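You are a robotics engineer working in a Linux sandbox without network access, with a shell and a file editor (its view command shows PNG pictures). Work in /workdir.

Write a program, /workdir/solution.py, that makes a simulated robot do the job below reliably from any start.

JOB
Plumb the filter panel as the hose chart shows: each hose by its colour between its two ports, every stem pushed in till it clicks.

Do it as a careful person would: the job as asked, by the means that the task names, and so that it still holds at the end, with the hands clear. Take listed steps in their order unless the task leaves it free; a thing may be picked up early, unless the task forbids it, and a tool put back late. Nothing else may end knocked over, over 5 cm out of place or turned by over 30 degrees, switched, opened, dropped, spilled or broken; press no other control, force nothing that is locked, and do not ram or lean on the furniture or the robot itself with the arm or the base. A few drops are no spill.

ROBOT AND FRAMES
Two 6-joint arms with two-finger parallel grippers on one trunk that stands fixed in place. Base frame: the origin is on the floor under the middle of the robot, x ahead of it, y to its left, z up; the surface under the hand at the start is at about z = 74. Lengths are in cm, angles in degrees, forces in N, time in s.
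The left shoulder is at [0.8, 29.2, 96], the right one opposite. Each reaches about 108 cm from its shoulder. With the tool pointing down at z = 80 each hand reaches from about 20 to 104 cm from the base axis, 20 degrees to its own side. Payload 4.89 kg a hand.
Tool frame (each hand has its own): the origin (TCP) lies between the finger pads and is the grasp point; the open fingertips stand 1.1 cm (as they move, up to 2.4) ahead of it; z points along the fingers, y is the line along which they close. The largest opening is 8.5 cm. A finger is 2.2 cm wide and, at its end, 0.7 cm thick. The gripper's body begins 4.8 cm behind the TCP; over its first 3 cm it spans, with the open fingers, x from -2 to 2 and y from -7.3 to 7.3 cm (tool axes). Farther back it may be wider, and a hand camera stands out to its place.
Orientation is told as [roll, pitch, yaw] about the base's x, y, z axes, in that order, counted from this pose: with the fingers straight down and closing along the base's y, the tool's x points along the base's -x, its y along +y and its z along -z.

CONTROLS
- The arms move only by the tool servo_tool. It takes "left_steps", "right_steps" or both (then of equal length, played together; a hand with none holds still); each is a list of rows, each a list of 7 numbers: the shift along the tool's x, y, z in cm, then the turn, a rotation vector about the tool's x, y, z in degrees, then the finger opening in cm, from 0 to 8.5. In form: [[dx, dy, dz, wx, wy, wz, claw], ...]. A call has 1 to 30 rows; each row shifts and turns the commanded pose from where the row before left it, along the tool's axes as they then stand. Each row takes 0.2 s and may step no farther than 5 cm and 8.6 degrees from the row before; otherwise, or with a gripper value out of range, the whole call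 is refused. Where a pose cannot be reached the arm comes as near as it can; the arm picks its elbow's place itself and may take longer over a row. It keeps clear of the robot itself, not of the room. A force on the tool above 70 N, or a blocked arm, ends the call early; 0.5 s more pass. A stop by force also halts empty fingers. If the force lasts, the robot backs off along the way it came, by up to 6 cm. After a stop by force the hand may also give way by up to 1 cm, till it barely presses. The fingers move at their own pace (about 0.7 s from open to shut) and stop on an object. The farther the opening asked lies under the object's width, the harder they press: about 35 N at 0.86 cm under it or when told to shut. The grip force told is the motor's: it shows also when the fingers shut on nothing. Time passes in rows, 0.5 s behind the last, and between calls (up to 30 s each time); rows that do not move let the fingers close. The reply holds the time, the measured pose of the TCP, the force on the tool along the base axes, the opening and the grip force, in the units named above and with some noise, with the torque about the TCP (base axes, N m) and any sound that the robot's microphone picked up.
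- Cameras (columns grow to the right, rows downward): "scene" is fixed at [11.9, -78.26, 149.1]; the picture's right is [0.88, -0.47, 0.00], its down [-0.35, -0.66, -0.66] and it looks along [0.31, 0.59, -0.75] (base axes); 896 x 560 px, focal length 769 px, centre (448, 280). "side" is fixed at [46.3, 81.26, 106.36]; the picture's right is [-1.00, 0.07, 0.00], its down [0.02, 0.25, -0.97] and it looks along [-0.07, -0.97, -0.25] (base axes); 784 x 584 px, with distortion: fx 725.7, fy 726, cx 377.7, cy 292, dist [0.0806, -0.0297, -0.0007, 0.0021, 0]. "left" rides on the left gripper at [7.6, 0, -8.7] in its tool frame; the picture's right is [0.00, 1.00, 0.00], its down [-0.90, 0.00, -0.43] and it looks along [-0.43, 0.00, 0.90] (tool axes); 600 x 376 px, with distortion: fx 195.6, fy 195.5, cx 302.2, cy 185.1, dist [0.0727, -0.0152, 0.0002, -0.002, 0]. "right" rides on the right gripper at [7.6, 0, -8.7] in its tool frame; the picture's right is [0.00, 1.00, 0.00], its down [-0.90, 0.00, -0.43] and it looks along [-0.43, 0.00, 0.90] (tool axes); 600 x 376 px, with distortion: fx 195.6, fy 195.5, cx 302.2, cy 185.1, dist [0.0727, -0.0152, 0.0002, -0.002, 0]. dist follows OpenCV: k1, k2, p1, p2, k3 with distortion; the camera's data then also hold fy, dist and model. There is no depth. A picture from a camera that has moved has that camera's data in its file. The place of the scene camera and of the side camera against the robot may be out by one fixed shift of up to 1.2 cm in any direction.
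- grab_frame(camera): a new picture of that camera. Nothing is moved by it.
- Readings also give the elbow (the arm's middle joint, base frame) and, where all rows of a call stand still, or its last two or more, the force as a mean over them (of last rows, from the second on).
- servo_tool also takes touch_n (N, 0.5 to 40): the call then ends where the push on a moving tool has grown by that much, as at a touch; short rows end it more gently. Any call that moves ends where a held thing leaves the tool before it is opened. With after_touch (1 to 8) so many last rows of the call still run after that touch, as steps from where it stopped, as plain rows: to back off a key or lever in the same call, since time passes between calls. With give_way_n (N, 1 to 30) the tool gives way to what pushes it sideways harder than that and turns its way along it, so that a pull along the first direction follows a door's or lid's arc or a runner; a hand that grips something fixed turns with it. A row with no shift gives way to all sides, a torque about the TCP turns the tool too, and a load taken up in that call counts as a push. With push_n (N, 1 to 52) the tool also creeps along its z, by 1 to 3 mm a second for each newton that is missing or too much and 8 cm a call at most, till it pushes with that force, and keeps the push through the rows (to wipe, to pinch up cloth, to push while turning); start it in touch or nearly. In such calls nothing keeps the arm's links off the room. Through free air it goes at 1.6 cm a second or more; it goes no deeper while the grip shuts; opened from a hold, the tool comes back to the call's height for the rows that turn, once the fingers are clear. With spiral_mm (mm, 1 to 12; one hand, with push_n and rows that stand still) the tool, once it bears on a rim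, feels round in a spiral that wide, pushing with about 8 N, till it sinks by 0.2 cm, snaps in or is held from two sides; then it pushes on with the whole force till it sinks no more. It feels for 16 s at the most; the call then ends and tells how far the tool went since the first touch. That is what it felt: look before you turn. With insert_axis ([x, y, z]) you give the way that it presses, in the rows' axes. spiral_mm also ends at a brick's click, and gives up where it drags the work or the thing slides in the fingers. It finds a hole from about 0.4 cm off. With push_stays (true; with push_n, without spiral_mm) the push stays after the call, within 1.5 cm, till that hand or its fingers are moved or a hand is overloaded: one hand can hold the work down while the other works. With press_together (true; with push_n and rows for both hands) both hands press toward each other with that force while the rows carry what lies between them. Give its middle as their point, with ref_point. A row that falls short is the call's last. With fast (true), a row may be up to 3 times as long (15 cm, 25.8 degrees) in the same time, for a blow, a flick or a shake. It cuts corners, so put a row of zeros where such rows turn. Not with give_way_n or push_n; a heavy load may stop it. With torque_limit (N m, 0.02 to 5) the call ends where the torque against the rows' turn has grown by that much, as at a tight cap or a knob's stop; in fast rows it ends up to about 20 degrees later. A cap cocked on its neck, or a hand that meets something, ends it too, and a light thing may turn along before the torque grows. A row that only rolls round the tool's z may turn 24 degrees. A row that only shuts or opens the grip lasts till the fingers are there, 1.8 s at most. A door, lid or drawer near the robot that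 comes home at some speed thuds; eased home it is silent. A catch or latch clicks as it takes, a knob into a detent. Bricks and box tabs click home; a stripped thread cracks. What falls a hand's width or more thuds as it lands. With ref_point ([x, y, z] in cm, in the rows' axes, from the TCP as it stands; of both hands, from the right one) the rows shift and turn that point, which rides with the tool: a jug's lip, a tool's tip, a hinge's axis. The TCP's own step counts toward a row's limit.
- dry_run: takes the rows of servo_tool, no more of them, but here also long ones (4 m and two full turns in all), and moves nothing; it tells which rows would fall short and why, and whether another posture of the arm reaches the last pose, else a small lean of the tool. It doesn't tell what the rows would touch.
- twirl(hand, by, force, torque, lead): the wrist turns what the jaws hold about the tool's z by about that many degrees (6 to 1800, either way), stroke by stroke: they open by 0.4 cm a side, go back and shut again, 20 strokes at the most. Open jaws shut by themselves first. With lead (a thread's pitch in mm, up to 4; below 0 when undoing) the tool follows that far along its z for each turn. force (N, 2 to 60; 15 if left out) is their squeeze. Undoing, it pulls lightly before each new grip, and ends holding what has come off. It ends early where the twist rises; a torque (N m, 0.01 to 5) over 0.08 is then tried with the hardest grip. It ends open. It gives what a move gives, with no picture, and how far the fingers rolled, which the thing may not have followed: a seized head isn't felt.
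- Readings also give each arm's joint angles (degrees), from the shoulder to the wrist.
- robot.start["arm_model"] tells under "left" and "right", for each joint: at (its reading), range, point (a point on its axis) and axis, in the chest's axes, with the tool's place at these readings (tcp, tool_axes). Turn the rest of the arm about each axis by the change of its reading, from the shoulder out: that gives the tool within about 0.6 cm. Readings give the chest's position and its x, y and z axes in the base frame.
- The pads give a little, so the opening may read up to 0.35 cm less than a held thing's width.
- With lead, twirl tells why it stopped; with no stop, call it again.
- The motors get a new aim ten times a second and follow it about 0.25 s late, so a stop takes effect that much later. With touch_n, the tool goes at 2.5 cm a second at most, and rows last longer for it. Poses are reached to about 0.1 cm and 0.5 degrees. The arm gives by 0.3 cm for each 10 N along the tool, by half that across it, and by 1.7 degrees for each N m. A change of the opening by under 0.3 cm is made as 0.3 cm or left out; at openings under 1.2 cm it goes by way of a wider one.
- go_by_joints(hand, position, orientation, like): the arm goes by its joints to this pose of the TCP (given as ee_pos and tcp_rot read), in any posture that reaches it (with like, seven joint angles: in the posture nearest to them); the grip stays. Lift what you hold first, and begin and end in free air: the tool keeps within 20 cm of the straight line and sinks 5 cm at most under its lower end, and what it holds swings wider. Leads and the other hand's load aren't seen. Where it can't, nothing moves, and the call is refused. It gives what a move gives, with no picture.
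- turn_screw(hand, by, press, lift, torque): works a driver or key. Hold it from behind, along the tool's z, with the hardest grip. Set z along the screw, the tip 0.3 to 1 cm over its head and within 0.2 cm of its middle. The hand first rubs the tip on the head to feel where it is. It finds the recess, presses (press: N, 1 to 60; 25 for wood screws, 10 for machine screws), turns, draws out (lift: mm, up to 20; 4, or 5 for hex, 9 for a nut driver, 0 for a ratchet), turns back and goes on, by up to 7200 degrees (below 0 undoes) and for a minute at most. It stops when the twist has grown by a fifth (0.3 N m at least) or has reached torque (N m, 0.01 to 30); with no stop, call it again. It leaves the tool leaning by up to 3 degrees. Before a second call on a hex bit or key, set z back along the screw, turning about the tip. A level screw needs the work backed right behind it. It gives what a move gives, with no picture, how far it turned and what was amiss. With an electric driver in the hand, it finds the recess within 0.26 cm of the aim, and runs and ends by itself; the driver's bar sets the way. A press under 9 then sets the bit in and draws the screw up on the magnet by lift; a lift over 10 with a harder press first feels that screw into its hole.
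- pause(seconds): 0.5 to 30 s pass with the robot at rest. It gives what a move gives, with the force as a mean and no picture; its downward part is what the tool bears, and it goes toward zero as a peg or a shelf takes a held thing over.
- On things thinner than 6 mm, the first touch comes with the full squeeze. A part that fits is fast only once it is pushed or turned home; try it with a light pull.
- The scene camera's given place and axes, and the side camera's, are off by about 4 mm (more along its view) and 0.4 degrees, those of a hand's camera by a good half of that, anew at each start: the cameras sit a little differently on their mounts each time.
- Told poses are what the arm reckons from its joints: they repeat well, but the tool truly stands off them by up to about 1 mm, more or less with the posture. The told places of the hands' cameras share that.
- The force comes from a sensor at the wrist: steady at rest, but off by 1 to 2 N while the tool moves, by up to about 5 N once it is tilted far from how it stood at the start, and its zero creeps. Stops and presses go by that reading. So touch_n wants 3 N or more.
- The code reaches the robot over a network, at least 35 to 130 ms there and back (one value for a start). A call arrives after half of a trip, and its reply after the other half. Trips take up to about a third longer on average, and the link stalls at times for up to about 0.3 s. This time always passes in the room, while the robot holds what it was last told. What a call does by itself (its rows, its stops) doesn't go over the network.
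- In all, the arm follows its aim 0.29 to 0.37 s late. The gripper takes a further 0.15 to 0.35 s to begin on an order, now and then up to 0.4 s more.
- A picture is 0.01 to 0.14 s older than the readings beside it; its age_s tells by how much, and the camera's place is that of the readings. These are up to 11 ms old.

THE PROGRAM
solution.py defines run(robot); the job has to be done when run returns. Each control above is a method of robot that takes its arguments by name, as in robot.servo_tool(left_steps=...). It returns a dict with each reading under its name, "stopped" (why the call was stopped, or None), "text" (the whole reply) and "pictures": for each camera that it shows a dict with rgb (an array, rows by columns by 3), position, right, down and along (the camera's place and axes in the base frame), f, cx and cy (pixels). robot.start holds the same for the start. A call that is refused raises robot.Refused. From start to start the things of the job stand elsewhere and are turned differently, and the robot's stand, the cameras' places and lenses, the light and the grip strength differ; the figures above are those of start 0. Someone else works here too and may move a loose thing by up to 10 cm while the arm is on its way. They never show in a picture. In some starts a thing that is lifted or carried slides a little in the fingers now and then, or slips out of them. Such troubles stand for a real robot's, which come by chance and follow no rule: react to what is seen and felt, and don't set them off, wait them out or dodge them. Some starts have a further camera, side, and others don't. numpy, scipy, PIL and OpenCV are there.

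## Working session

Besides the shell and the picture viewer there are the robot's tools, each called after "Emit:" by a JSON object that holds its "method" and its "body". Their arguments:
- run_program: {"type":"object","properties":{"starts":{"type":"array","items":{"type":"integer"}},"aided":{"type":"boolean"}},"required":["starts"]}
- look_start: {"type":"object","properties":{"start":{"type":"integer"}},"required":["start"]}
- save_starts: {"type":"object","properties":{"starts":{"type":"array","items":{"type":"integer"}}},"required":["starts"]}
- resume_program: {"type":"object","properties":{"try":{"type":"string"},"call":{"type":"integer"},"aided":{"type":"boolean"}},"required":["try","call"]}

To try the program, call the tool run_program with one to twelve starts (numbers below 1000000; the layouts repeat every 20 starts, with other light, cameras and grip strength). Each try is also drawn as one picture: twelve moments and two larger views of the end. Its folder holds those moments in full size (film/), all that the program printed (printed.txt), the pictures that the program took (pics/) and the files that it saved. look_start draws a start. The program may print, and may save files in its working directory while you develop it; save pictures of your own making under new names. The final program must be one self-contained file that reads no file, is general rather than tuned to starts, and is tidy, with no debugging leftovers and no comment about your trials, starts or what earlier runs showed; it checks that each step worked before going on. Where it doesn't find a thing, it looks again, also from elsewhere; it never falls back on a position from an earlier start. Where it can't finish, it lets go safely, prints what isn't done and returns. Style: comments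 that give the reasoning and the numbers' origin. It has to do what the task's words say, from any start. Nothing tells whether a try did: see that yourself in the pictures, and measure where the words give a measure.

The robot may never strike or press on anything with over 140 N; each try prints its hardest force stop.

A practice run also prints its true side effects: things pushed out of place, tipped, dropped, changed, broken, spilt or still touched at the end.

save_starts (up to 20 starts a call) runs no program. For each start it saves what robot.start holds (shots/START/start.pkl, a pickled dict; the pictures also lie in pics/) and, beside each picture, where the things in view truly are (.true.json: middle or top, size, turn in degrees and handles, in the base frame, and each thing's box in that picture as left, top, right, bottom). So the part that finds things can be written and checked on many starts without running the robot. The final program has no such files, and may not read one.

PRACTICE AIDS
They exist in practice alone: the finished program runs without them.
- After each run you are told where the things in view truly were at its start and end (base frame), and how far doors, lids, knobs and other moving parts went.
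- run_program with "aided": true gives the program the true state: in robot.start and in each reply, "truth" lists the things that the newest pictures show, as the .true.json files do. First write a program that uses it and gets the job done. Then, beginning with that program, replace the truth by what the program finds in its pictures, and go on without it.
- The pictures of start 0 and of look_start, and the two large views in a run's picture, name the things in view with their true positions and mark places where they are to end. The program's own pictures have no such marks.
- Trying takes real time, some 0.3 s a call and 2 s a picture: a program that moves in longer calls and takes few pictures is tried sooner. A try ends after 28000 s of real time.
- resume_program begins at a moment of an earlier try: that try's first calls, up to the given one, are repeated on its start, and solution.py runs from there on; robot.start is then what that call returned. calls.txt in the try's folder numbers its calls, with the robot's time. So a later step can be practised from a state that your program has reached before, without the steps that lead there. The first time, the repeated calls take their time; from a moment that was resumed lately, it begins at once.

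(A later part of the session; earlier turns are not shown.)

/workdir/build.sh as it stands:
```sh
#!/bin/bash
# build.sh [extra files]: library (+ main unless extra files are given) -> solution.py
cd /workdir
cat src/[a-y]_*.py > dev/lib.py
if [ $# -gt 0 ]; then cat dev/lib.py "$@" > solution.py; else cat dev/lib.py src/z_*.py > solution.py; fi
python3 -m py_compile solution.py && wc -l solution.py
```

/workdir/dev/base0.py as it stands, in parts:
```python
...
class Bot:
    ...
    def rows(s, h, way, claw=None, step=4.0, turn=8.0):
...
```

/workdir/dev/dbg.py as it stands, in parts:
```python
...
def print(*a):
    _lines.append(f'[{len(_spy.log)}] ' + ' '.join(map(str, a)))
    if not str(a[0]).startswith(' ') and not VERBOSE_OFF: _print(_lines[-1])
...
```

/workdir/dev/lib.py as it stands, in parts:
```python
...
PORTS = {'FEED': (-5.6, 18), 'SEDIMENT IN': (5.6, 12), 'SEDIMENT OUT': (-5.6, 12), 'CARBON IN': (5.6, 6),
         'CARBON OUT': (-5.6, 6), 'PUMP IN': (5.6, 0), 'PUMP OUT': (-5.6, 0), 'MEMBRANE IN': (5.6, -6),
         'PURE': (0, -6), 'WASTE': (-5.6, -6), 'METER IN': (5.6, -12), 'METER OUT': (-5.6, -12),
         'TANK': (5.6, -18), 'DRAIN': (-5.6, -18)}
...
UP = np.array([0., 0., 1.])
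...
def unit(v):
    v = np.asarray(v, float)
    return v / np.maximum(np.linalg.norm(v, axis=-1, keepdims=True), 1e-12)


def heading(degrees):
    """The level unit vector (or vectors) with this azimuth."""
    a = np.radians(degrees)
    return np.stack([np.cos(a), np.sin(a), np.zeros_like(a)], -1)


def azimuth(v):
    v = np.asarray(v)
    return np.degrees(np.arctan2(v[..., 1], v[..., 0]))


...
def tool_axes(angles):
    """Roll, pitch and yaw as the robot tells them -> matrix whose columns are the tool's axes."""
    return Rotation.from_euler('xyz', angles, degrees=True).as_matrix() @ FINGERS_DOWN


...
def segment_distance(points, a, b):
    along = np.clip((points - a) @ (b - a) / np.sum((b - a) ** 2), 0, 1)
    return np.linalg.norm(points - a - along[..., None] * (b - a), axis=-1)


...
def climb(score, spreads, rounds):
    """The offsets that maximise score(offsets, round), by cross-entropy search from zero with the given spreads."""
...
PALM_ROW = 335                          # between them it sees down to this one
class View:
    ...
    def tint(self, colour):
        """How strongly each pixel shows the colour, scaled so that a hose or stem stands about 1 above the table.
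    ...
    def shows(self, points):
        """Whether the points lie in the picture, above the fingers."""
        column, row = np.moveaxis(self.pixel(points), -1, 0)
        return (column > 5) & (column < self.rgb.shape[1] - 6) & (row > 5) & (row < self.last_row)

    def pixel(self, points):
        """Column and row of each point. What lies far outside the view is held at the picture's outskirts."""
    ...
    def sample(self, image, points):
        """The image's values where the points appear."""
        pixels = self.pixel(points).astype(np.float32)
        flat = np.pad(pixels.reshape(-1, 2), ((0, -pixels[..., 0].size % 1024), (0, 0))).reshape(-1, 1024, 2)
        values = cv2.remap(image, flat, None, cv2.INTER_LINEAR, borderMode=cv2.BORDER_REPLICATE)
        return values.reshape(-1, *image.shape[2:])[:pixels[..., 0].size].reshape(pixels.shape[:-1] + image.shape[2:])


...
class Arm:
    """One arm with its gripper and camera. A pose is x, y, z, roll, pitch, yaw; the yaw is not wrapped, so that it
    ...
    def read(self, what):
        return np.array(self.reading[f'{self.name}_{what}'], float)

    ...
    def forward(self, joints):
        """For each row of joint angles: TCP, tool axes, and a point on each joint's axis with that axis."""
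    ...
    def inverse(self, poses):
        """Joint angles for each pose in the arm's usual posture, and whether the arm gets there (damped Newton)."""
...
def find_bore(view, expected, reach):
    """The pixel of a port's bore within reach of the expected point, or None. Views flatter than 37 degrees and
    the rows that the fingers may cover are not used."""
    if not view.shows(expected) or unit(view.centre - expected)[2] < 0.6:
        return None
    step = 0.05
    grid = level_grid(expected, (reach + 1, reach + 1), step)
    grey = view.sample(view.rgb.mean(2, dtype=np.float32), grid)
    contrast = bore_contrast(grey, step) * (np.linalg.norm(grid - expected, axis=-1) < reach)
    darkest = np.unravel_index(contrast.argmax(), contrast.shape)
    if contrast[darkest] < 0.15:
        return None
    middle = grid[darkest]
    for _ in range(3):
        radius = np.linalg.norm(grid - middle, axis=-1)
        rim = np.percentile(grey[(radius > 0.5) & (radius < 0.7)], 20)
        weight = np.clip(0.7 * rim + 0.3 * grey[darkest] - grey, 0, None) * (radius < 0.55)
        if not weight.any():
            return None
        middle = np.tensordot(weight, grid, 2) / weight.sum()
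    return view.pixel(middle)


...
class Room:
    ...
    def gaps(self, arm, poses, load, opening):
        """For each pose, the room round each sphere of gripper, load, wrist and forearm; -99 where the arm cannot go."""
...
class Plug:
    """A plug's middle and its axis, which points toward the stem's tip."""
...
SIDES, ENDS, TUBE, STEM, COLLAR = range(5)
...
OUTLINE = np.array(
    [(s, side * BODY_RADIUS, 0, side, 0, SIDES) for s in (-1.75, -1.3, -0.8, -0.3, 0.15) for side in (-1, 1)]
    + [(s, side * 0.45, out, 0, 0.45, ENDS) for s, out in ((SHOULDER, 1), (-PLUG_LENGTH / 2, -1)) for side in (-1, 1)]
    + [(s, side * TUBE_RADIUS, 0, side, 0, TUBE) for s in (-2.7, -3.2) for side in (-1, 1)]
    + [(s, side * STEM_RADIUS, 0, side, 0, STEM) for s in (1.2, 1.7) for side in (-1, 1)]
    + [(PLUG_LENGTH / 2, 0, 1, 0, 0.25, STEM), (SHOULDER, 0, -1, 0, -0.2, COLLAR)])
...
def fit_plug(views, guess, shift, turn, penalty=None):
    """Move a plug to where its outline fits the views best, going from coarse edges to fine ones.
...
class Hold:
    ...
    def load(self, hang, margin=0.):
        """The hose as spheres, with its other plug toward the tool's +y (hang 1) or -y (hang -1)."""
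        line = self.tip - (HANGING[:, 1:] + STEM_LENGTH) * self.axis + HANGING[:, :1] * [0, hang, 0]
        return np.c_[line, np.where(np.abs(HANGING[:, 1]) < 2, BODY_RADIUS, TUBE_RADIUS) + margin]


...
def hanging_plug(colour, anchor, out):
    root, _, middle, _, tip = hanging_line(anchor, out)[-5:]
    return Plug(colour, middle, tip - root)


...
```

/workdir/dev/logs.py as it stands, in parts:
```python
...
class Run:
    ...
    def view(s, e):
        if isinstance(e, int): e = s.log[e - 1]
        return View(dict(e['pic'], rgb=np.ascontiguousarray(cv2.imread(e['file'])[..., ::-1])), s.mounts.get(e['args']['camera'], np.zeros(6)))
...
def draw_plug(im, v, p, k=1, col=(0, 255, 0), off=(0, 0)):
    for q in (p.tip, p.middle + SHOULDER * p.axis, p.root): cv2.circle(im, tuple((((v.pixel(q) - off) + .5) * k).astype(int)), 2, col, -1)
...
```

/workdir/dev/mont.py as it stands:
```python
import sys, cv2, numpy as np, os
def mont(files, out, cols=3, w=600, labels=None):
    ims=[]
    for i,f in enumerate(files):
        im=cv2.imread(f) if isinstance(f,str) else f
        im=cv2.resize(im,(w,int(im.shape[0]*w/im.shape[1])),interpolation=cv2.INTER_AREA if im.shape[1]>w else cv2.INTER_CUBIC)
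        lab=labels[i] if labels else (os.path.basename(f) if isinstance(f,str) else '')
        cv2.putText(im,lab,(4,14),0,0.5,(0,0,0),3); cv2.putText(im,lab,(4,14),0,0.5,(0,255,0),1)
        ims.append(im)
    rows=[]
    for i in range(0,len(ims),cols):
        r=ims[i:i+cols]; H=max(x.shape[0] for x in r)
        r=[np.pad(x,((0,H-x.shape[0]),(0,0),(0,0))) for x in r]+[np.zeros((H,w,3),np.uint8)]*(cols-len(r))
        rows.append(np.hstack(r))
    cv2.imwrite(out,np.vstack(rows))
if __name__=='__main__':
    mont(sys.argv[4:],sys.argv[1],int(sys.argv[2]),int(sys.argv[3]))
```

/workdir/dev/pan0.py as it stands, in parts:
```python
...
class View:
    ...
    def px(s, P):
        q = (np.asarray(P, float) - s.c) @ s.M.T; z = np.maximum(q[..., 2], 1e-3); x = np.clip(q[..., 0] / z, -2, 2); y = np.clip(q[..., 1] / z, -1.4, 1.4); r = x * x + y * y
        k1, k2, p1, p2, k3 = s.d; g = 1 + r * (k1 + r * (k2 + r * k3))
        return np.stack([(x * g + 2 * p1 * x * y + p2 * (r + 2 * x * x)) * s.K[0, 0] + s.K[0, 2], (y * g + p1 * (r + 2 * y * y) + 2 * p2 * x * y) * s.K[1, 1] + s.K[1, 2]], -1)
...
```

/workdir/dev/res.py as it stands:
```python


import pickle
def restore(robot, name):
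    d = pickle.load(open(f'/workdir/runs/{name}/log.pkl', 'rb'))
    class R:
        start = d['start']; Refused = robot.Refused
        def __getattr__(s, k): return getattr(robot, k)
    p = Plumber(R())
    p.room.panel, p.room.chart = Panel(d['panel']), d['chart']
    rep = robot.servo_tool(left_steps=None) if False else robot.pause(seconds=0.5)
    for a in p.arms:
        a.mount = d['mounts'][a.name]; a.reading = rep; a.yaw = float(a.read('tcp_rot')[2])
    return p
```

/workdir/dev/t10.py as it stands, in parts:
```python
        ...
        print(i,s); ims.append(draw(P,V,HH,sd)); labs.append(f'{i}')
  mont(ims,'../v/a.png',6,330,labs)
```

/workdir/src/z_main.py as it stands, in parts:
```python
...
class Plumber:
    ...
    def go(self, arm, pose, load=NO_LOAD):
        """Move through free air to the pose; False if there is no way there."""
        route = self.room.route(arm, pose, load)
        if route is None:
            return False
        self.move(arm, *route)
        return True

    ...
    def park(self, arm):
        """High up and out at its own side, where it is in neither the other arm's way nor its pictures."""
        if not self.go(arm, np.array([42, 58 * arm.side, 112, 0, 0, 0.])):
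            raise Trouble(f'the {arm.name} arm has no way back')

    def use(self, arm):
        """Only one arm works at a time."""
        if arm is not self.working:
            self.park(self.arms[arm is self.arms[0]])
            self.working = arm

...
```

```bash
cd /workdir/dev && cat > x1.py <<'E'
def run(robot):
    p = Plumber(robot); left, right = p.arms
    p.park(left); p.go(right, np.array([50, -20, 105, 0, 0, 0.]))
    rng = np.random.default_rng(1); out = []
    for arm, N in ((right, 900),):
        P = np.c_[rng.uniform(18, 95, 6000), rng.uniform(-62, 40, 6000), rng.uniform(76, 102, 6000), np.zeros(6000), rng.choice([57, 8, -33, -50], 6000), rng.uniform(-170, 170, 6000)]
        J, ok = arm.inverse(P)
        for pose, j in list(zip(P[ok], J[ok]))[:N]:
            poses = np.linspace(arm.pose, pose, 5); axes = tool_axes(poses[:, 3:])
            shifts = np.einsum('nji,nj->ni', axes[:-1], np.diff(poses[:, :3], axis=0))
            turns = Rotation.from_matrix(axes[:-1].transpose(0, 2, 1) @ axes[1:]).as_rotvec(degrees=True)
            r = robot.dry_run(right_steps=np.c_[shifts, turns, np.full(4, 3.)].tolist())
            out.append((pose, j, r['text']))
    pickle.dump(out, open('dry.pkl', 'wb'))
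E
cd /workdir; ./build.sh src/z_main.py dev/res.py dev/x1.py
```

```text
1188 solution.py
```

Emit:
{"method": "run_program", "body": {"starts": [0], "aided": true}}

```text
start 0: the program ran to its end; ended at 128 s after 902 calls; force stops 0; side effects: none; picture: runs/028_start0/film.png
truly, at the start (base frame, cm): red hose middle [33.3, 30.3, 74.4]; red hose plug middle [30.8, 21.5, 74.7], turned 4.0 degrees; red hose plug middle [34.8, 21.3, 74.7], turned 173.0 degrees; yellow hose middle [40.6, 25.2, 74.4]; yellow hose plug middle [38.5, 16.3, 74.7], turned 5.0 degrees; yellow hose plug middle [42.5, 16.3, 74.7], turned 174.0 degrees; yellow hose middle [51.3, 30.3, 74.4]; yellow hose plug middle [47.6, 22.0, 74.7], turned -5.0 degrees; yellow hose plug middle [51.5, 21.2, 74.7], turned 163.0 degrees; yellow hose middle [65.6, 23.7, 74.4]; yellow hose plug middle [65.1, 14.5, 74.7], turned 15.0 degrees; yellow hose plug middle [69.0, 15.2, 74.7], turned -176.0 degrees; blue hose middle [32.4, -48.6, 74.4]; blue hose plug middle [32.4, -39.4, 74.7], turned 7.0 degrees; blue hose plug middle [36.3, -40.3, 74.7], turned 139.0 degrees; blue hose middle [47.0, -49.9, 74.4]
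truly, at the end (base frame, cm): red hose middle [33.3, 30.3, 74.4]; red hose plug middle [30.8, 21.5, 74.7], turned 4.0 degrees; red hose plug middle [34.8, 21.3, 74.7], turned 173.0 degrees; yellow hose middle [40.6, 25.2, 74.4]; yellow hose plug middle [38.5, 16.3, 74.7], turned 5.0 degrees; yellow hose plug middle [42.5, 16.3, 74.7], turned 174.0 degrees; yellow hose middle [51.3, 30.3, 74.4]; yellow hose plug middle [47.6, 22.0, 74.7], turned -5.0 degrees; yellow hose plug middle [51.5, 21.2, 74.7], turned 163.0 degrees; yellow hose middle [65.6, 23.7, 74.4]; yellow hose plug middle [65.1, 14.5, 74.7], turned 15.0 degrees; yellow hose plug middle [69.0, 15.2, 74.7], turned -176.0 degrees; blue hose middle [32.4, -48.6, 74.4]; blue hose plug middle [32.4, -39.4, 74.7], turned 7.0 degrees; blue hose plug middle [36.3, -40.3, 74.7], turned 139.0 degrees; blue hose middle [47.0, -49.9, 74.4]
```

```bash
cd /workdir/dev && cat > t18.py <<'E'
from logs import *
import re, collections
out=pickle.load(open('../runs/028_start0/dry.pkl','rb'))
c=collections.Counter(); rows=[]
for pose,j,t in out:
    m=re.search(r'row 4: ([^;]*);(?: short by ([\d.]+) cm and ([\d.]+))?',t)
    k=m.group(1) if m else ('ok' if 'in reach' in t else 'mid:'+re.search(r'row \d: ([^;]*);',t).group(1) if '4' not in t.split('(')[0] else 'both:'+re.search(r'row \d: ([^;]*);',t).group(1))
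    c[k]+=1; rows.append((k,pose,j,t))
print(c)
import matplotlib; matplotlib.use('Agg'); import matplotlib.pyplot as plt
f,ax=plt.subplots(1,4,figsize=(20,5))
for k in c:
    J=np.array([r[2] for r in rows if r[0]==k]); P=np.array([r[1] for r in rows if r[0]==k])
    kw=dict(s=4 if k=='ok' else 18,label=k[:40])
    ax[0].scatter(J[:,0],J[:,1],**kw); ax[1].scatter(J[:,1],J[:,2],**kw); ax[2].scatter(P[:,0],P[:,1],**kw); ax[3].scatter(J[:,3],J[:,4],**kw)
ax[0].legend(fontsize=8); plt.tight_layout(); plt.savefig('../v/a.png',dpi=80)
E
python3 t18.py
```

```text
Counter({'ok': 855, 'the arm would meet the other arm': 32, "the arm would meet the robot's body": 8, "both:the arm would meet the robot's body": 3, 'both:the arm would meet the other arm': 2})Traceback (most recent call last):
  File "/workdir/dev/t18.py", line 10, in <module>
    import matplotlib; matplotlib.use('Agg'); import matplotlib.pyplot as plt
    ^^^^^^^^^^^^^^^^^
ModuleNotFoundError: No module named 'matplotlib'
```

```bash
cd /workdir/dev && python3 - <<'E'
s=open('t18.py').read(); s=s[:s.index('import matplotlib')]
s+='''
r=Run('026_start0')
class R: start=r.start
a=Arm(R,'right')
P=np.array([x[1] for x in rows]); J=np.array([x[2] for x in rows]); K=np.array([x[0] for x in rows])
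tcp,axes,pts,_=a.forward(J)
if __name__=='__main__':
  print(a.joint_points)
  for i in np.argsort(K):
    if K[i]!='ok' and (i%2 or 'body' in K[i]): print(K[i][-9:],P[i].round(0),J[i].round(0),pts[i,2].round(0),pts[i,3].round(0),pts[i,4].round(0), re.search(r'short by [\\d.]+',rows[i][3]).group(0)[9:])
'''
open('t18.py','w').write(s)
E
python3 t18.py
```

```text
Counter({'ok': 855, 'the arm would meet the other arm': 32, "the arm would meet the robot's body": 8, "both:the arm would meet the robot's body": 3, 'both:the arm would meet the other arm': 2})
[[  6.03 -42.01  96.02]
 [  8.63 -28.46  96.02]
 [  6.58 -41.4  138.52]
 [ 43.37 -48.47 126.99]
 [ 45.77 -36.   126.99]
 [ 55.6  -37.91 117.  ]]
other arm [ 20.  35.  84.   0. -50.  20.] [ 82.  52.  84. 165. 132.  50.] [ 10.  -9. 122.] [14. 18. 94.] [ 1. 20. 94.] 1.4
ot's body [ 27. -60.  98.   0. -50. -10.] [-143.  -69.  146.   38.   56. -145.] [ 38. -19. 111.] [  8. -42. 120.] [ 15. -52. 120.] 9.1
ot's body [ 26. -54.  85.   0. -33.  42.] [-100.  -30.  157.   99.   71. -147.] [ 11. -21. 133.] [  5. -52. 109.] [ 17. -54. 109.] 2.3
ot's body [ 18. -56. 102.   0. -33.  25.] [-133.  -51.  134.   52.   78. -162.] [ 29. -18. 123.] [  3. -47. 127.] [ 12. -55. 127.] 10.9
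other arm [ 23.  19.  77.   0. -50. -45.] [ 76.  51.  77.  97. 131. 133.] [ 13. -10. 123.] [21. 20. 98.] [ 8. 23. 98.] 12.4
other arm [ 21.  30.  87.   0. -33. 121.] [ 58.  35.  98. 150.  61. -58.] [ 18. -21. 131.] [ 33.   4. 104.] [ 23.  10. 104.] 4.5
other arm [20.  7. 80.  0. 57. 90.] [ 68.  48.  78.  71. 109. -13.] [ 17. -13. 124.] [ 29.  17. 101.] [ 18.  22. 101.] 4.4
other arm [ 26.  30.  90.   0. -50.  98.] [ 54.  36. 106. 183.  58. -32.] [ 20. -21. 130.] [34. -2. 99.] [24.  5. 99.] 2.5
other arm [ 23.  25.  90.   0. -33.  35.] [ 71.  30. 104. 162. 108.  31.] [ 12. -22. 133.] [ 22.   5. 105.] [ 10.   9. 105.] 6.1
other arm [ 34.  30.  92.   0. -50.  22.] [ 68.  42.  91. 172. 124.  34.] [ 16. -16. 128.] [ 26.  11. 101.] [ 14.  16. 101.] 2.8
other arm [ 20.  35.  91.   0.   8. 105.] [ 71.  48.  54.  96.  94. -34.] [ 16. -12. 124.] [ 28.  24. 116.] [ 16.  29. 116.] 15.5
other arm [ 24.  39.  89.   0.  57. -23.] [54. 54. 59. 94. 35. 68.] [ 26. -14. 121.] [ 47.  15. 106.] [ 37.  23. 106.] 5.0
other arm [ 23.  36.  77.   0.   8. -98.] [ 67.  51.  75. 134.  88. 166.] [ 18. -11. 123.] [ 30.  18. 100.] [ 19.  23. 100.] 9.4
other arm [ 21.   9.  85.   0. -33. -54.] [ 71.  29.  99. 108. 117. 130.] [ 12. -22. 133.] [ 22.   7. 109.] [ 10.  11. 109.] 1.0
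other arm [22. 29. 98.  0.  8. 14.] [65. 36. 65. 96. 84. 51.] [ 16. -19. 131.] [ 32.  16. 123.] [ 21.  21. 123.] 6.9
other arm [ 25.  29.  97.   0.  57. 132.] [ 77.  65.  20.  44. 133. -37.] [ 14.  -4. 114.] [ 22.  34. 117.] [ 10.  37. 117.] 9.5
other arm [22. 22. 91.  0. 57. 96.] [ 72.  67.  23.  36. 110. -14.] [ 18.  -5. 112.] [ 30.  33. 112.] [ 18.  37. 112.] 7.4
other arm [ 39.  36.  97.   0. -50. -29.] [ 70.  65.  24.  79. 139. 104.] [ 18.  -6. 114.] [ 32.  31. 115.] [ 20.  36. 115.] 5.4
other arm [ 33.  35.  84.   0. -33. -11.] [ 70.  54.  63. 122. 123.  80.] [ 17. -10. 121.] [ 29.  23. 103.] [ 17.  28. 103.] 9.9
ot's body [ 25. -28.  88.   0. -33.  81.] [ -49.  -63.  157.   71.   65. -135.] [-18. -13. 115.] [  7. -42. 113.] [ 17. -34. 113.] 5.3
ot's body [ 24. -52.  90.   0.   8. -84.] [-73. -43. 150. 100.  88.  11.] [ -2. -14. 127.] [  9. -50. 115.] [ 21. -46. 115.] 0.8
ot's body [  19.    5.   81.    0.   57. -103.] [ 45.  52. 150. 255.  64. 161.] [ 29. -18. 122.] [ 19. -28.  86.] [ 10. -19.  86.] 2.0
ot's body [ 22. -31.  88.   0.   8. -26.] [-14. -47. 155. 100.  88.  12.] [-24. -34. 125.] [ 12. -43. 113.] [ 15. -30. 113.] 2.6
ot's body [ 18.  -6.  76.   0. -33. -61.] [ 67.  25. 126. 129. 115. 133.] [ 12. -25. 135.] [ 20.  -8. 100.] [  8.  -3. 100.] 4.7
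ot's body [  18.  -56.   77.    0.   57. -127.] [-116.   17.  150.  111.   81.    6.] [  1. -54. 137.] [ -3. -61.  98.] [  9. -67.  98.] 12.3
ot's body [ 22.  26.  77.   0. -33. 102.] [ 57.  43. 109. 176.  68. -39.] [ 21. -17. 127.] [31. -2. 93.] [20.  5. 93.] 1.3
ot's body [ 21. -19.  77.   0.  57.  99.] [ 57.  29. 127. 108. 124. -26.] [ 17. -24. 133.] [ 25. -11.  97.] [15. -4. 97.] 3.2
```

```bash
cd /workdir/dev && cat > t19.py <<'E'
from t18 import *
P=np.vstack([P,[37.9,19.27,76.39,0,57,110.5],[21.9,-27.87,90.25,0,8,-101.6]]); J=a.inverse(P)[0]; K=np.r_[K,['other'],['body']]
tcp,axes,pts,_=a.forward(J)
print(pts[-2:].round(0))
other=np.array(['other' in k for k in K]); body=np.array(['body' in k for k in K]); ok=K=='ok'
L=np.concatenate([pts[:,3:],(pts[:,2:3]+3*pts[:,3:4])/4,(pts[:,2:3]+pts[:,3:4])/2, tcp[:,None]-12*axes[:,None,:,2]],1)
for c in ([1,29,96],[8,30,96],[10,35,96],[12,30,96],[15,30,96]):
    d=segment_distance(L,np.array(c,float),np.array([c[0],c[1],135.])).min(1)
    print(c,np.sort(d[other])[-5:],d[-2],[(t,int((d[ok]<t).sum())) for t in (16,18,20,22,24,26)])
xm=L[:,:,0].min(1)
print(np.sort(xm[body]), np.sort(xm[other]), [(t,int((xm[ok]<t).sum())) for t in (12,14,16,18,20,22)])
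print(np.sort(J[body,1]),[(t,int((J[ok,1]<t).sum())) for t in (-60,-50,-40,-30)])
E
python3 t19.py
```

```text
Counter({'ok': 855, 'the arm would meet the other arm': 32, "the arm would meet the robot's body": 8, "both:the arm would meet the robot's body": 3, 'both:the arm would meet the other arm': 2})
[[[  6. -42.  96.]
  [ -6. -36.  96.]
  [ 23.  -6. 111.]
  [ 39.  27.  97.]
  [ 28.  32.  97.]
  [ 34.  30.  84.]]

 [[  6. -42.  96.]
  [  9. -28.  96.]
  [-29. -35. 119.]
  [  9. -42. 114.]
  [ 11. -29. 114.]
  [ 21. -30. 104.]]]
[1, 29, 96] [26.95 27.5  27.55 28.11 32.36] 26.94657597763884 [(16, 0), (18, 0), (20, 0), (22, 3), (24, 6), (26, 14)]
[8, 30, 96] [19.88 20.49 21.34 21.49 25.29] 19.87854401328211 [(16, 2), (18, 3), (20, 6), (22, 23), (24, 29), (26, 41)]
[10, 35, 96] [19.93 20.46 21.58 22.36 22.88] 17.99223698789997 [(16, 2), (18, 3), (20, 7), (22, 12), (24, 23), (26, 33)]
[12, 30, 96] [15.91 16.5  17.67 17.82 21.37] 15.907573652030319 [(16, 5), (18, 16), (20, 22), (22, 34), (24, 44), (26, 53)]
[15, 30, 96] [14.03 14.51 14.87 15.33 18.45] 12.941085350535735 [(16, 18), (18, 24), (20, 33), (22, 43), (24, 51), (26, 65)]
[-10.09  -5.73  -5.47  -2.8    2.62   3.72   4.92   7.51   8.25   9.61  14.81  20.2 ] [-1.26  1.34  5.26  5.53  6.8   8.21  8.6   9.63  9.95 10.1  14.48 15.17 15.56 15.79 16.68 16.88 17.39 17.71 17.76 18.49 18.5  18.52 18.95 19.64 19.85 20.52 20.53 20.64 22.51 23.82 24.09 27.75 27.76
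 28.7  32.88] [(12, 59), (14, 74), (16, 90), (18, 110), (20, 138), (22, 167)]
[-68.71 -63.05 -57.86 -51.27 -46.61 -42.61 -30.5   17.43  24.63  28.97  42.52  52.27] [(-60, 0), (-50, 1), (-40, 6), (-30, 13)]
```

```bash
cd /workdir/dev && cat > t20.py <<'E'
from logs import *
def cases(names):
    for name in names:
        r=Run(name); cur=[]
        for e in r.log:
            if 'pic' in e and e['chain'] in ('second_end/look_round/look','second_end/look'):
                cur.append(e)
                if e['chain']=='second_end/look':
                    T=[t for t in e['truth'] if 'plug' in t['name']]
                    B=[t for t in T if 77<t['centre'][2]<81.2]
                    if B:
                        b=np.array(B[0]['centre']); A=min([np.array(t['centre']) for t in T if t['centre'][2]>81.3],key=lambda c:np.linalg.norm(c-b))
                        port=min(PORTS,key=lambda p:np.linalg.norm(r.P.port(p)-A))
                        yield r,cur,B[0],r.P.port(port)
                    cur=[]
if __name__=='__main__':
  ims=[]
  for r,es,B,anchor in cases(['026_start0','026_start13']):
    vs=[r.view(e) for e in es]; vs[-1].last_row=PALM_ROW
    b=np.array(B['centre']); out=unit((b-anchor)*[1,1,0]); g=hanging_plug(B['name'].split()[0],anchor,out)
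    p=fit_plug(vs,g,0.3,4)
    print(B,(g.middle-b).round(2),(p.middle-b).round(2),p.axis,g.axis)
    for v in vs:
        c=v.pixel(b).astype(int); o=c-40; im=cv2.resize(np.pad(v.rgb,((40,40),(40,40),(0,0)))[c[1]:c[1]+80,c[0]:c[0]+80],None,fx=4,fy=4,interpolation=cv2.INTER_CUBIC)
        draw_plug(im,v,p,4,(0,255,0),o); draw_plug(im,v,Plug('',b,g.axis),4,(255,0,255),o); ims.append(im[...,::-1])
  W=5; ims+= [ims[0]*0]*(-len(ims)%W)
  cv2.imwrite('../v/a.png',np.vstack([np.hstack(ims[i:i+W]) for i in range(0,len(ims),W)]))
E
python3 t20.py
```

```text
{'name': 'red hose plug', 'centre': [35.5, 6.6, 79.8], 'size': [1.4, 1.4, 4.2], 'yaw': -58.0, 'tilt': 11, 'foot_top_z': [77.6, 82.0]} [0.01 0.   0.15] [-0.21 -0.1  -0.23] [ 0.08  0.03 -1.  ] [ 0.17  0.09 -0.98]
{'name': 'yellow hose plug', 'centre': [35.8, 0.6, 79.8], 'size': [1.4, 1.4, 4.2], 'yaw': -57.0, 'tilt': 11, 'foot_top_z': [77.6, 82.0]} [0.01 0.01 0.15] [-0.2  -0.06 -0.15] [ 0.07  0.09 -0.99] [ 0.17  0.09 -0.98]
{'name': 'yellow hose plug', 'centre': [35.8, -4.6, 79.8], 'size': [1.4, 1.4, 4.2], 'yaw': -72.0, 'tilt': 11, 'foot_top_z': [77.6, 82.0]} [0.05 0.01 0.15] [ 0.14  0.01 -0.2 ] [ 0.29  0.07 -0.95] [ 0.19  0.03 -0.98]
{'name': 'red hose plug', 'centre': [73.6, 19.1, 79.8], 'size': [1.4, 1.4, 4.2], 'yaw': -91.0, 'tilt': 11, 'foot_top_z': [77.6, 82.0]} [ 0.19 -0.04  0.11] [-0.11 -0.02 -0.26] [ 0.1   0.01 -0.99] [ 0.19 -0.03 -0.98]
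{'name': 'yellow hose plug', 'centre': [72.3, 12.4, 79.9], 'size': [1.4, 1.4, 4.2], 'yaw': -79.0, 'tilt': 11, 'foot_top_z': [77.6, 82.1]} [0.1  0.01 0.01] [-0.21 -0.01 -0.32] [ 0.04  0.08 -1.  ] [ 0.19  0.02 -0.98]
```

View /workdir/v/a.png

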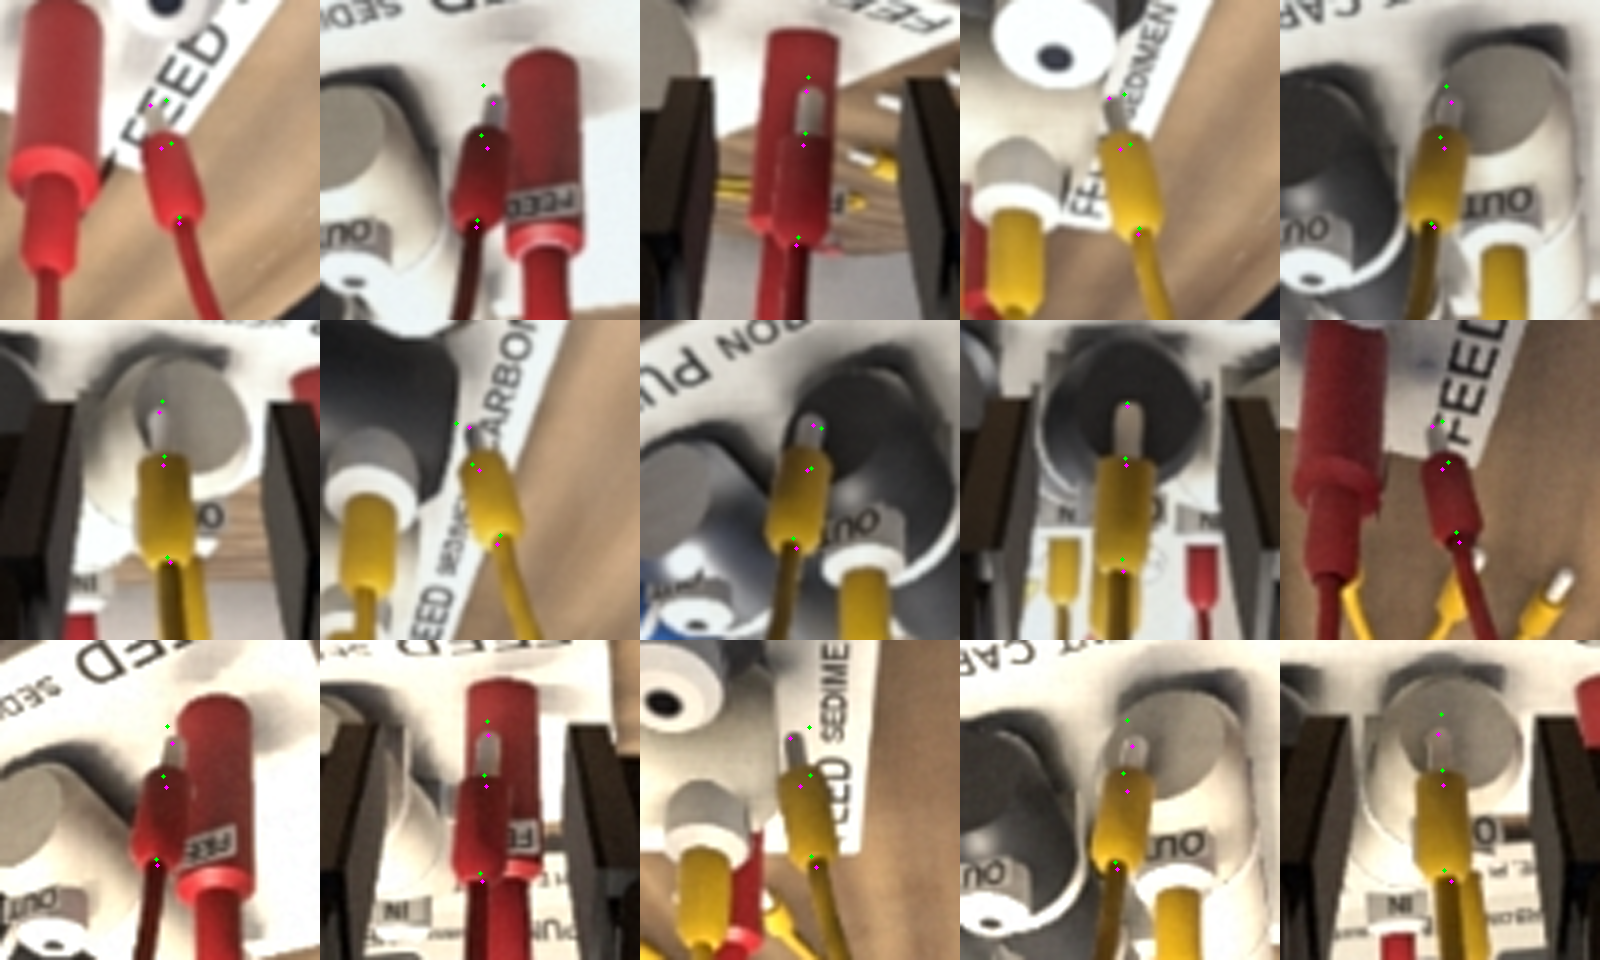

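```bash
cd /workdir/dev && cat > t21.py <<'E'
from t20 import *
import lib
def oc(views, colour, middles, axes, gap, O, mode):
    along, across, out_along, out_across, rim, part = O.T
    weights = (part[:, None] == np.arange(5)) / np.bincount(part.astype(int))
    total, count = np.zeros((len(middles), 5)), np.zeros((len(middles), 1))
    for view in views:
        middle, axis = middles[:, None], axes[:, None]
        ray = unit(middle - view.centre)
        sideways = unit(np.cross(axis, ray))
        onward, slant = np.cross(ray, sideways), np.abs(np.sum(axis * ray, -1, keepdims=True))
        edge = middle + along[:, None] * axis + across[:, None] * sideways + (rim * out_along)[:, None] * slant * onward
        outward = gap * (out_along[:, None] * onward + out_across[:, None] * sideways)
        pairs = np.stack([edge - outward, edge + outward])
        inside, outside = np.concatenate([view.sample(view.tint(colour), pairs[:, :, part < STEM]), view.sample(view.tint('white'), pairs[:, :, part >= STEM])], 2)
        step = inside - outside
        if mode=='abs': step[:, part==STEM] = np.minimum(np.abs(step[:, part==STEM]),0.5)
        if mode in ('rgb','rgb2'):
            if 'log' not in view.maps: view.maps['log']=np.log(view.rgb.astype(np.float32)+25)
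            a,b=view.sample(view.maps['log'],pairs); e=np.tanh(np.linalg.norm(a-b,axis=-1)/0.8)
            step = np.where(part==STEM, e, e*0.5+step*0.5) if mode=='rgb' else np.where(part==STEM, e, np.maximum(e,0)*0.7+step*0.3)
        total += step @ weights; count += 1
    return total / np.maximum(count, 1)
def fit(views,guess,W,mode,O=OUTLINE,shift=0.3,turn=4,gaps=np.r_[np.full(3, 0.32), np.linspace(0.3, 0.13, 9)]):
    def moved(o): return guess.middle + o[..., :3], Rotation.from_rotvec(o[..., 3:], degrees=True).apply(guess.axis)
    return Plug(guess.colour,*moved(climb(lambda o,n: oc(views,guess.colour,*moved(o),gaps[n],O,mode)@W, np.r_[np.ones(3)*shift,np.ones(3)*turn],len(gaps))))
import sys
C=[]
for r,es,B,anchor in cases(sys.argv[1:]):
    vs=[r.view(e) for e in es]; vs[-1].last_row=PALM_ROW
    b=np.array(B['centre']); out=unit((b-anchor)*[1,1,0]); g=hanging_plug(B['name'].split()[0],anchor,out); C.append((vs,g,b))
for W,mode in (([1,.3,.25,.4,.15],''),([1,.3,.25,0,.15],''),([1,.4,.3,0,0],''),([1,.3,.25,.4,.15],'abs'),([1,.3,.25,.4,.15],'rgb'),([1,.5,.3,.4,0],'rgb'),([1,.5,.3,.4,0],'rgb2')):
    E=[]
    for vs,g,b in C:
        p=fit(vs,g,W,mode); E.append(np.r_[p.middle-b,np.degrees(p.axis-g.axis)[:2]])
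    print(W,mode,np.mean(E,0),np.std(E,0))
E
python3 t21.py 026_start0 026_start13
```

```text
[1, 0.3, 0.25, 0.4, 0.15]  [-0.12 -0.04 -0.23 -3.74  0.9 ] [0.13 0.04 0.06 5.04 2.32]
[1, 0.3, 0.25, 0, 0.15]  [-0.05 -0.02 -0.22 -1.09  1.05] [0.04 0.06 0.06 0.43 1.33]
[1, 0.4, 0.3, 0, 0]  [-0.04 -0.04 -0.13 -0.35  0.4 ] [0.05 0.06 0.05 0.59 1.13]
[1, 0.3, 0.25, 0.4, 0.15] abs [-0.05 -0.02 -0.18 -0.97  1.44] [0.04 0.06 0.07 0.72 1.28]
[1, 0.3, 0.25, 0.4, 0.15] rgb [-0.01 -0.03 -0.19  0.38  1.01] [0.04 0.06 0.08 1.15 1.59]
[1, 0.5, 0.3, 0.4, 0] rgb [-0.03 -0.03 -0.11 -0.03  0.91] [0.04 0.06 0.05 0.55 1.58]
[1, 0.5, 0.3, 0.4, 0] rgb2 [-0.02 -0.03 -0.13  0.32  0.98] [0.04 0.06 0.05 0.72 1.64]
```

```bash
cd /workdir/dev && cat > t22.py <<'E'
import sys; names=sys.argv[1:]; sys.argv=sys.argv[:1]
src=open('t21.py').read(); exec(src[:src.index('import sys')])
C=[]
for name in names:
    r=Run(name); sv=[]
    for e in r.log:
        if 'pic' not in e: continue
        if 'survey' in e['chain']:
            if not last: sv=[]
            sv.append(e)
        last='survey' in e['chain']
        if e['chain'].endswith('pick/look'):
            v=r.view(e); v.last_row=PALM_ROW; vs=[r.view(x) for x in sv]
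            for t in e['truth']:
                if 'plug' in t['name'] and t['centre'][2]<75:
                    b=np.array(t['centre']); px=v.pixel(b)
                    if abs(px[0]-300)<70 and 60<px[1]<260:
                        w=[v]+[x for x in vs if x.shows(b)]
                        g=max([fit_plug(w,Plug(t['name'].split()[0],b,heading(t['yaw']+s)),0.1,3) for s in (90,-90)],key=lambda p:p.score)
                        C.append((w,g,b,t['yaw']))
print(len(C))
for W,mode in (([1,.3,.25,.4,.15],''),([1,.4,.3,0,0],''),([1,.5,.3,.4,0],'rgb')):
    E=[]
    for vs,g,b,yaw in C:
        p=fit(vs,g,W,mode,shift=0.15); d=p.middle-b; E.append([d@unit(g.axis*[1,1,0]),d@np.cross(UP,g.axis),d[2],np.degrees(p.axis[2]),(azimuth(p.axis)-yaw)%180-90])
    print(W,mode,np.mean(E,0),np.std(E,0))
E
python3 t22.py 026_start0 026_start13 026_start2 022_start13 023_start13
```

```text
18
[1, 0.3, 0.25, 0.4, 0.15]  [-0.03 -0.03  0.18  0.69 -0.12] [0.07 0.1  0.06 5.04 5.33]
[1, 0.4, 0.3, 0, 0]  [ 0.02 -0.05  0.19  1.09 -0.66] [0.07 0.09 0.06 5.41 5.82]
[1, 0.5, 0.3, 0.4, 0] rgb [ 0.02 -0.04  0.15  1.17 -1.13] [0.07 0.07 0.08 2.25 5.99]
```

```bash
cd /workdir/dev && sed -i 's/    print(W,mode,np.mean(E,0),np.std(E,0))/    print(W,mode,np.median(E,0),np.percentile(np.abs(E-np.median(E,0)),[70,90],axis=0).round(2).tolist(), [(i,len(C[i][0]),np.round(e,1).tolist()) for i,e in enumerate(E) if max(np.abs(e[3:]))>6])/' t22.py && python3 t22.py 026_start0 026_start13 026_start2 022_start13 023_start13
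```

```text
18
[1, 0.3, 0.25, 0.4, 0.15]  [-0.04 -0.02  0.17  1.63  2.76] [[0.08, 0.11, 0.05, 0.69, 8.7], [0.11, 0.14, 0.07, 1.98, 9.29]] [(0, 5, [0.1, -0.1, 0.1, 1.7, -6.5]), (3, 3, [-0.1, -0.2, 0.2, -19.6, 1.6]), (7, 4, [-0.2, 0.1, 0.1, 1.4, -6.9]), (9, 5, [-0.1, 0.1, 0.2, 1.1, -6.4]), (12, 5, [0.1, -0.0, 0.1, 2.3, -6.6]), (14, 4, [-0.1, 0.1, 0.2, 2.0, -6.4]), (16, 4, [-0.1, 0.2, 0.4, 6.1, -3.2])]
[1, 0.4, 0.3, 0, 0]  [ 0.01 -0.02  0.19  2.35  2.78] [[0.08, 0.09, 0.07, 0.74, 9.48], [0.1, 0.14, 0.09, 1.8, 10.2]] [(0, 5, [0.1, -0.1, 0.1, 2.7, -7.3]), (2, 5, [0.1, -0.1, 0.2, 2.7, -6.6]), (3, 3, [-0.1, -0.2, 0.3, -20.9, 2.0]), (5, 5, [0.1, -0.1, 0.2, 3.3, -6.3]), (7, 4, [-0.1, 0.0, 0.1, 0.8, -7.7]), (9, 5, [-0.1, 0.0, 0.2, 1.9, -7.2]), (12, 5, [0.2, -0.0, 0.1, 1.8, -6.7]), (14, 4, [-0.0, 0.1, 0.2, 1.7, -7.2]), (16, 4, [-0.0, 0.1, 0.2, 1.0, -7.7])]
[1, 0.5, 0.3, 0.4, 0] rgb [ 0.02 -0.03  0.16  1.47  0.13] [[0.07, 0.07, 0.04, 0.95, 6.91], [0.12, 0.1, 0.06, 1.6, 8.3]] [(0, 5, [0.1, -0.1, 0.1, 2.3, -7.9]), (2, 5, [0.1, -0.1, 0.2, 0.5, -6.1]), (3, 3, [0.0, -0.1, -0.2, -7.5, -3.2]), (5, 5, [0.1, -0.1, 0.2, 1.8, -6.5]), (7, 4, [-0.1, 0.0, 0.1, 1.3, -8.8]), (9, 5, [-0.1, 0.0, 0.2, 1.2, -7.0]), (12, 5, [0.1, -0.0, 0.1, 2.9, -6.8]), (13, 5, [0.1, -0.1, 0.2, 3.5, 6.4]), (14, 4, [-0.0, 0.1, 0.2, 1.6, -7.7]), (16, 4, [0.0, 0.0, 0.2, 0.1, -8.8])]
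```

```bash
cd /workdir/dev && python3 - <<'E'
for f,call in (('t21.py',"p=fit(vs,g,W,mode)"),('t22.py',"p=fit(vs,g,W,mode,shift=0.15)")):
    s=open(f).read()
    i=s.index('for W,mode in (('); j=s.index('\n',i)
    s=s[:i]+"for W,mode,grow in [([1,.4,.3,0,0],'',g) for g in (0,0.04,0.08)]+[([1,.4,.3,0.15,0],'',0.05)]:\n    O=OUTLINE.copy(); O[:,1]+=grow*O[:,3]; O[:,0]+=grow*O[:,2]; print(grow,end=' ')"+s[j:]
    s=s.replace(call,call[:-1]+',O=O)').replace(", [(i,len(C[i][0]),np.round(e,1).tolist()) for i,e in enumerate(E) if max(np.abs(e[3:]))>6]","")
    open(f,'w').write(s)
E
python3 t21.py 026_start0 026_start13; python3 t22.py 026_start0 026_start13 026_start2 022_start13 023_start13; grep -o "'name': '[a-z ]*panel[^}]*}" -m1 -r ../shots/0/ | head -2; python3 -c "
from logs import *
for n in ('026_start0','026_start13'):
    r=Run(n); print(r.P.place,[t for e in r.pics for t in e['truth'] if 'plug' in t['name'] and t['centre'][2]>81][-1])"
```

```text
0 [1, 0.4, 0.3, 0, 0]  [-0.04 -0.04 -0.13 -0.35  0.4 ] [0.05 0.06 0.05 0.59 1.13]
0.04 [1, 0.4, 0.3, 0, 0]  [-0.04 -0.03 -0.12 -1.3   1.46] [0.07 0.06 0.05 2.26 3.04]
0.08 [1, 0.4, 0.3, 0, 0]  [-0.01 -0.05 -0.11 -0.42  0.84] [0.09 0.06 0.06 3.14 3.45]
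0.05 [1, 0.4, 0.3, 0.15, 0]  [-0.   -0.02 -0.17  0.22  1.22] [0.05 0.02 0.04 1.25 0.38]
18
0 [1, 0.4, 0.3, 0, 0]  [ 0.01 -0.02  0.19  2.35  2.78] [[0.08, 0.09, 0.07, 0.74, 9.48], [0.1, 0.14, 0.09, 1.8, 10.2]]
0.04 [1, 0.4, 0.3, 0, 0]  [ 0.01 -0.02  0.18  2.13  2.93] [[0.08, 0.09, 0.06, 0.8, 9.7], [0.11, 0.13, 0.08, 1.71, 10.31]]
0.08 [1, 0.4, 0.3, 0, 0]  [ 0.01 -0.03  0.16  2.03  2.96] [[0.08, 0.08, 0.06, 0.98, 9.63], [0.11, 0.12, 0.08, 2.82, 10.47]]
0.05 [1, 0.4, 0.3, 0.15, 0]  [-0.01 -0.03  0.15  1.94  2.84] [[0.08, 0.1, 0.05, 0.36, 9.11], [0.09, 0.12, 0.07, 0.67, 10.0]]
[44.6  -9.78 81.3   2.89] {'name': 'yellow hose plug', 'centre': [38.6, 1.9, 81.7], 'size': [1.4, 1.4, 4.2], 'yaw': -55.0, 'tilt': 1, 'foot_top_z': [79.6, 83.8]}
[ 78.03  -0.26  81.26 -13.05] {'name': 'yellow hose plug', 'centre': [75.3, 12.6, 81.7], 'size': [1.4, 1.4, 4.2], 'yaw': -78.0, 'tilt': 1, 'foot_top_z': [79.6, 83.8]}
```

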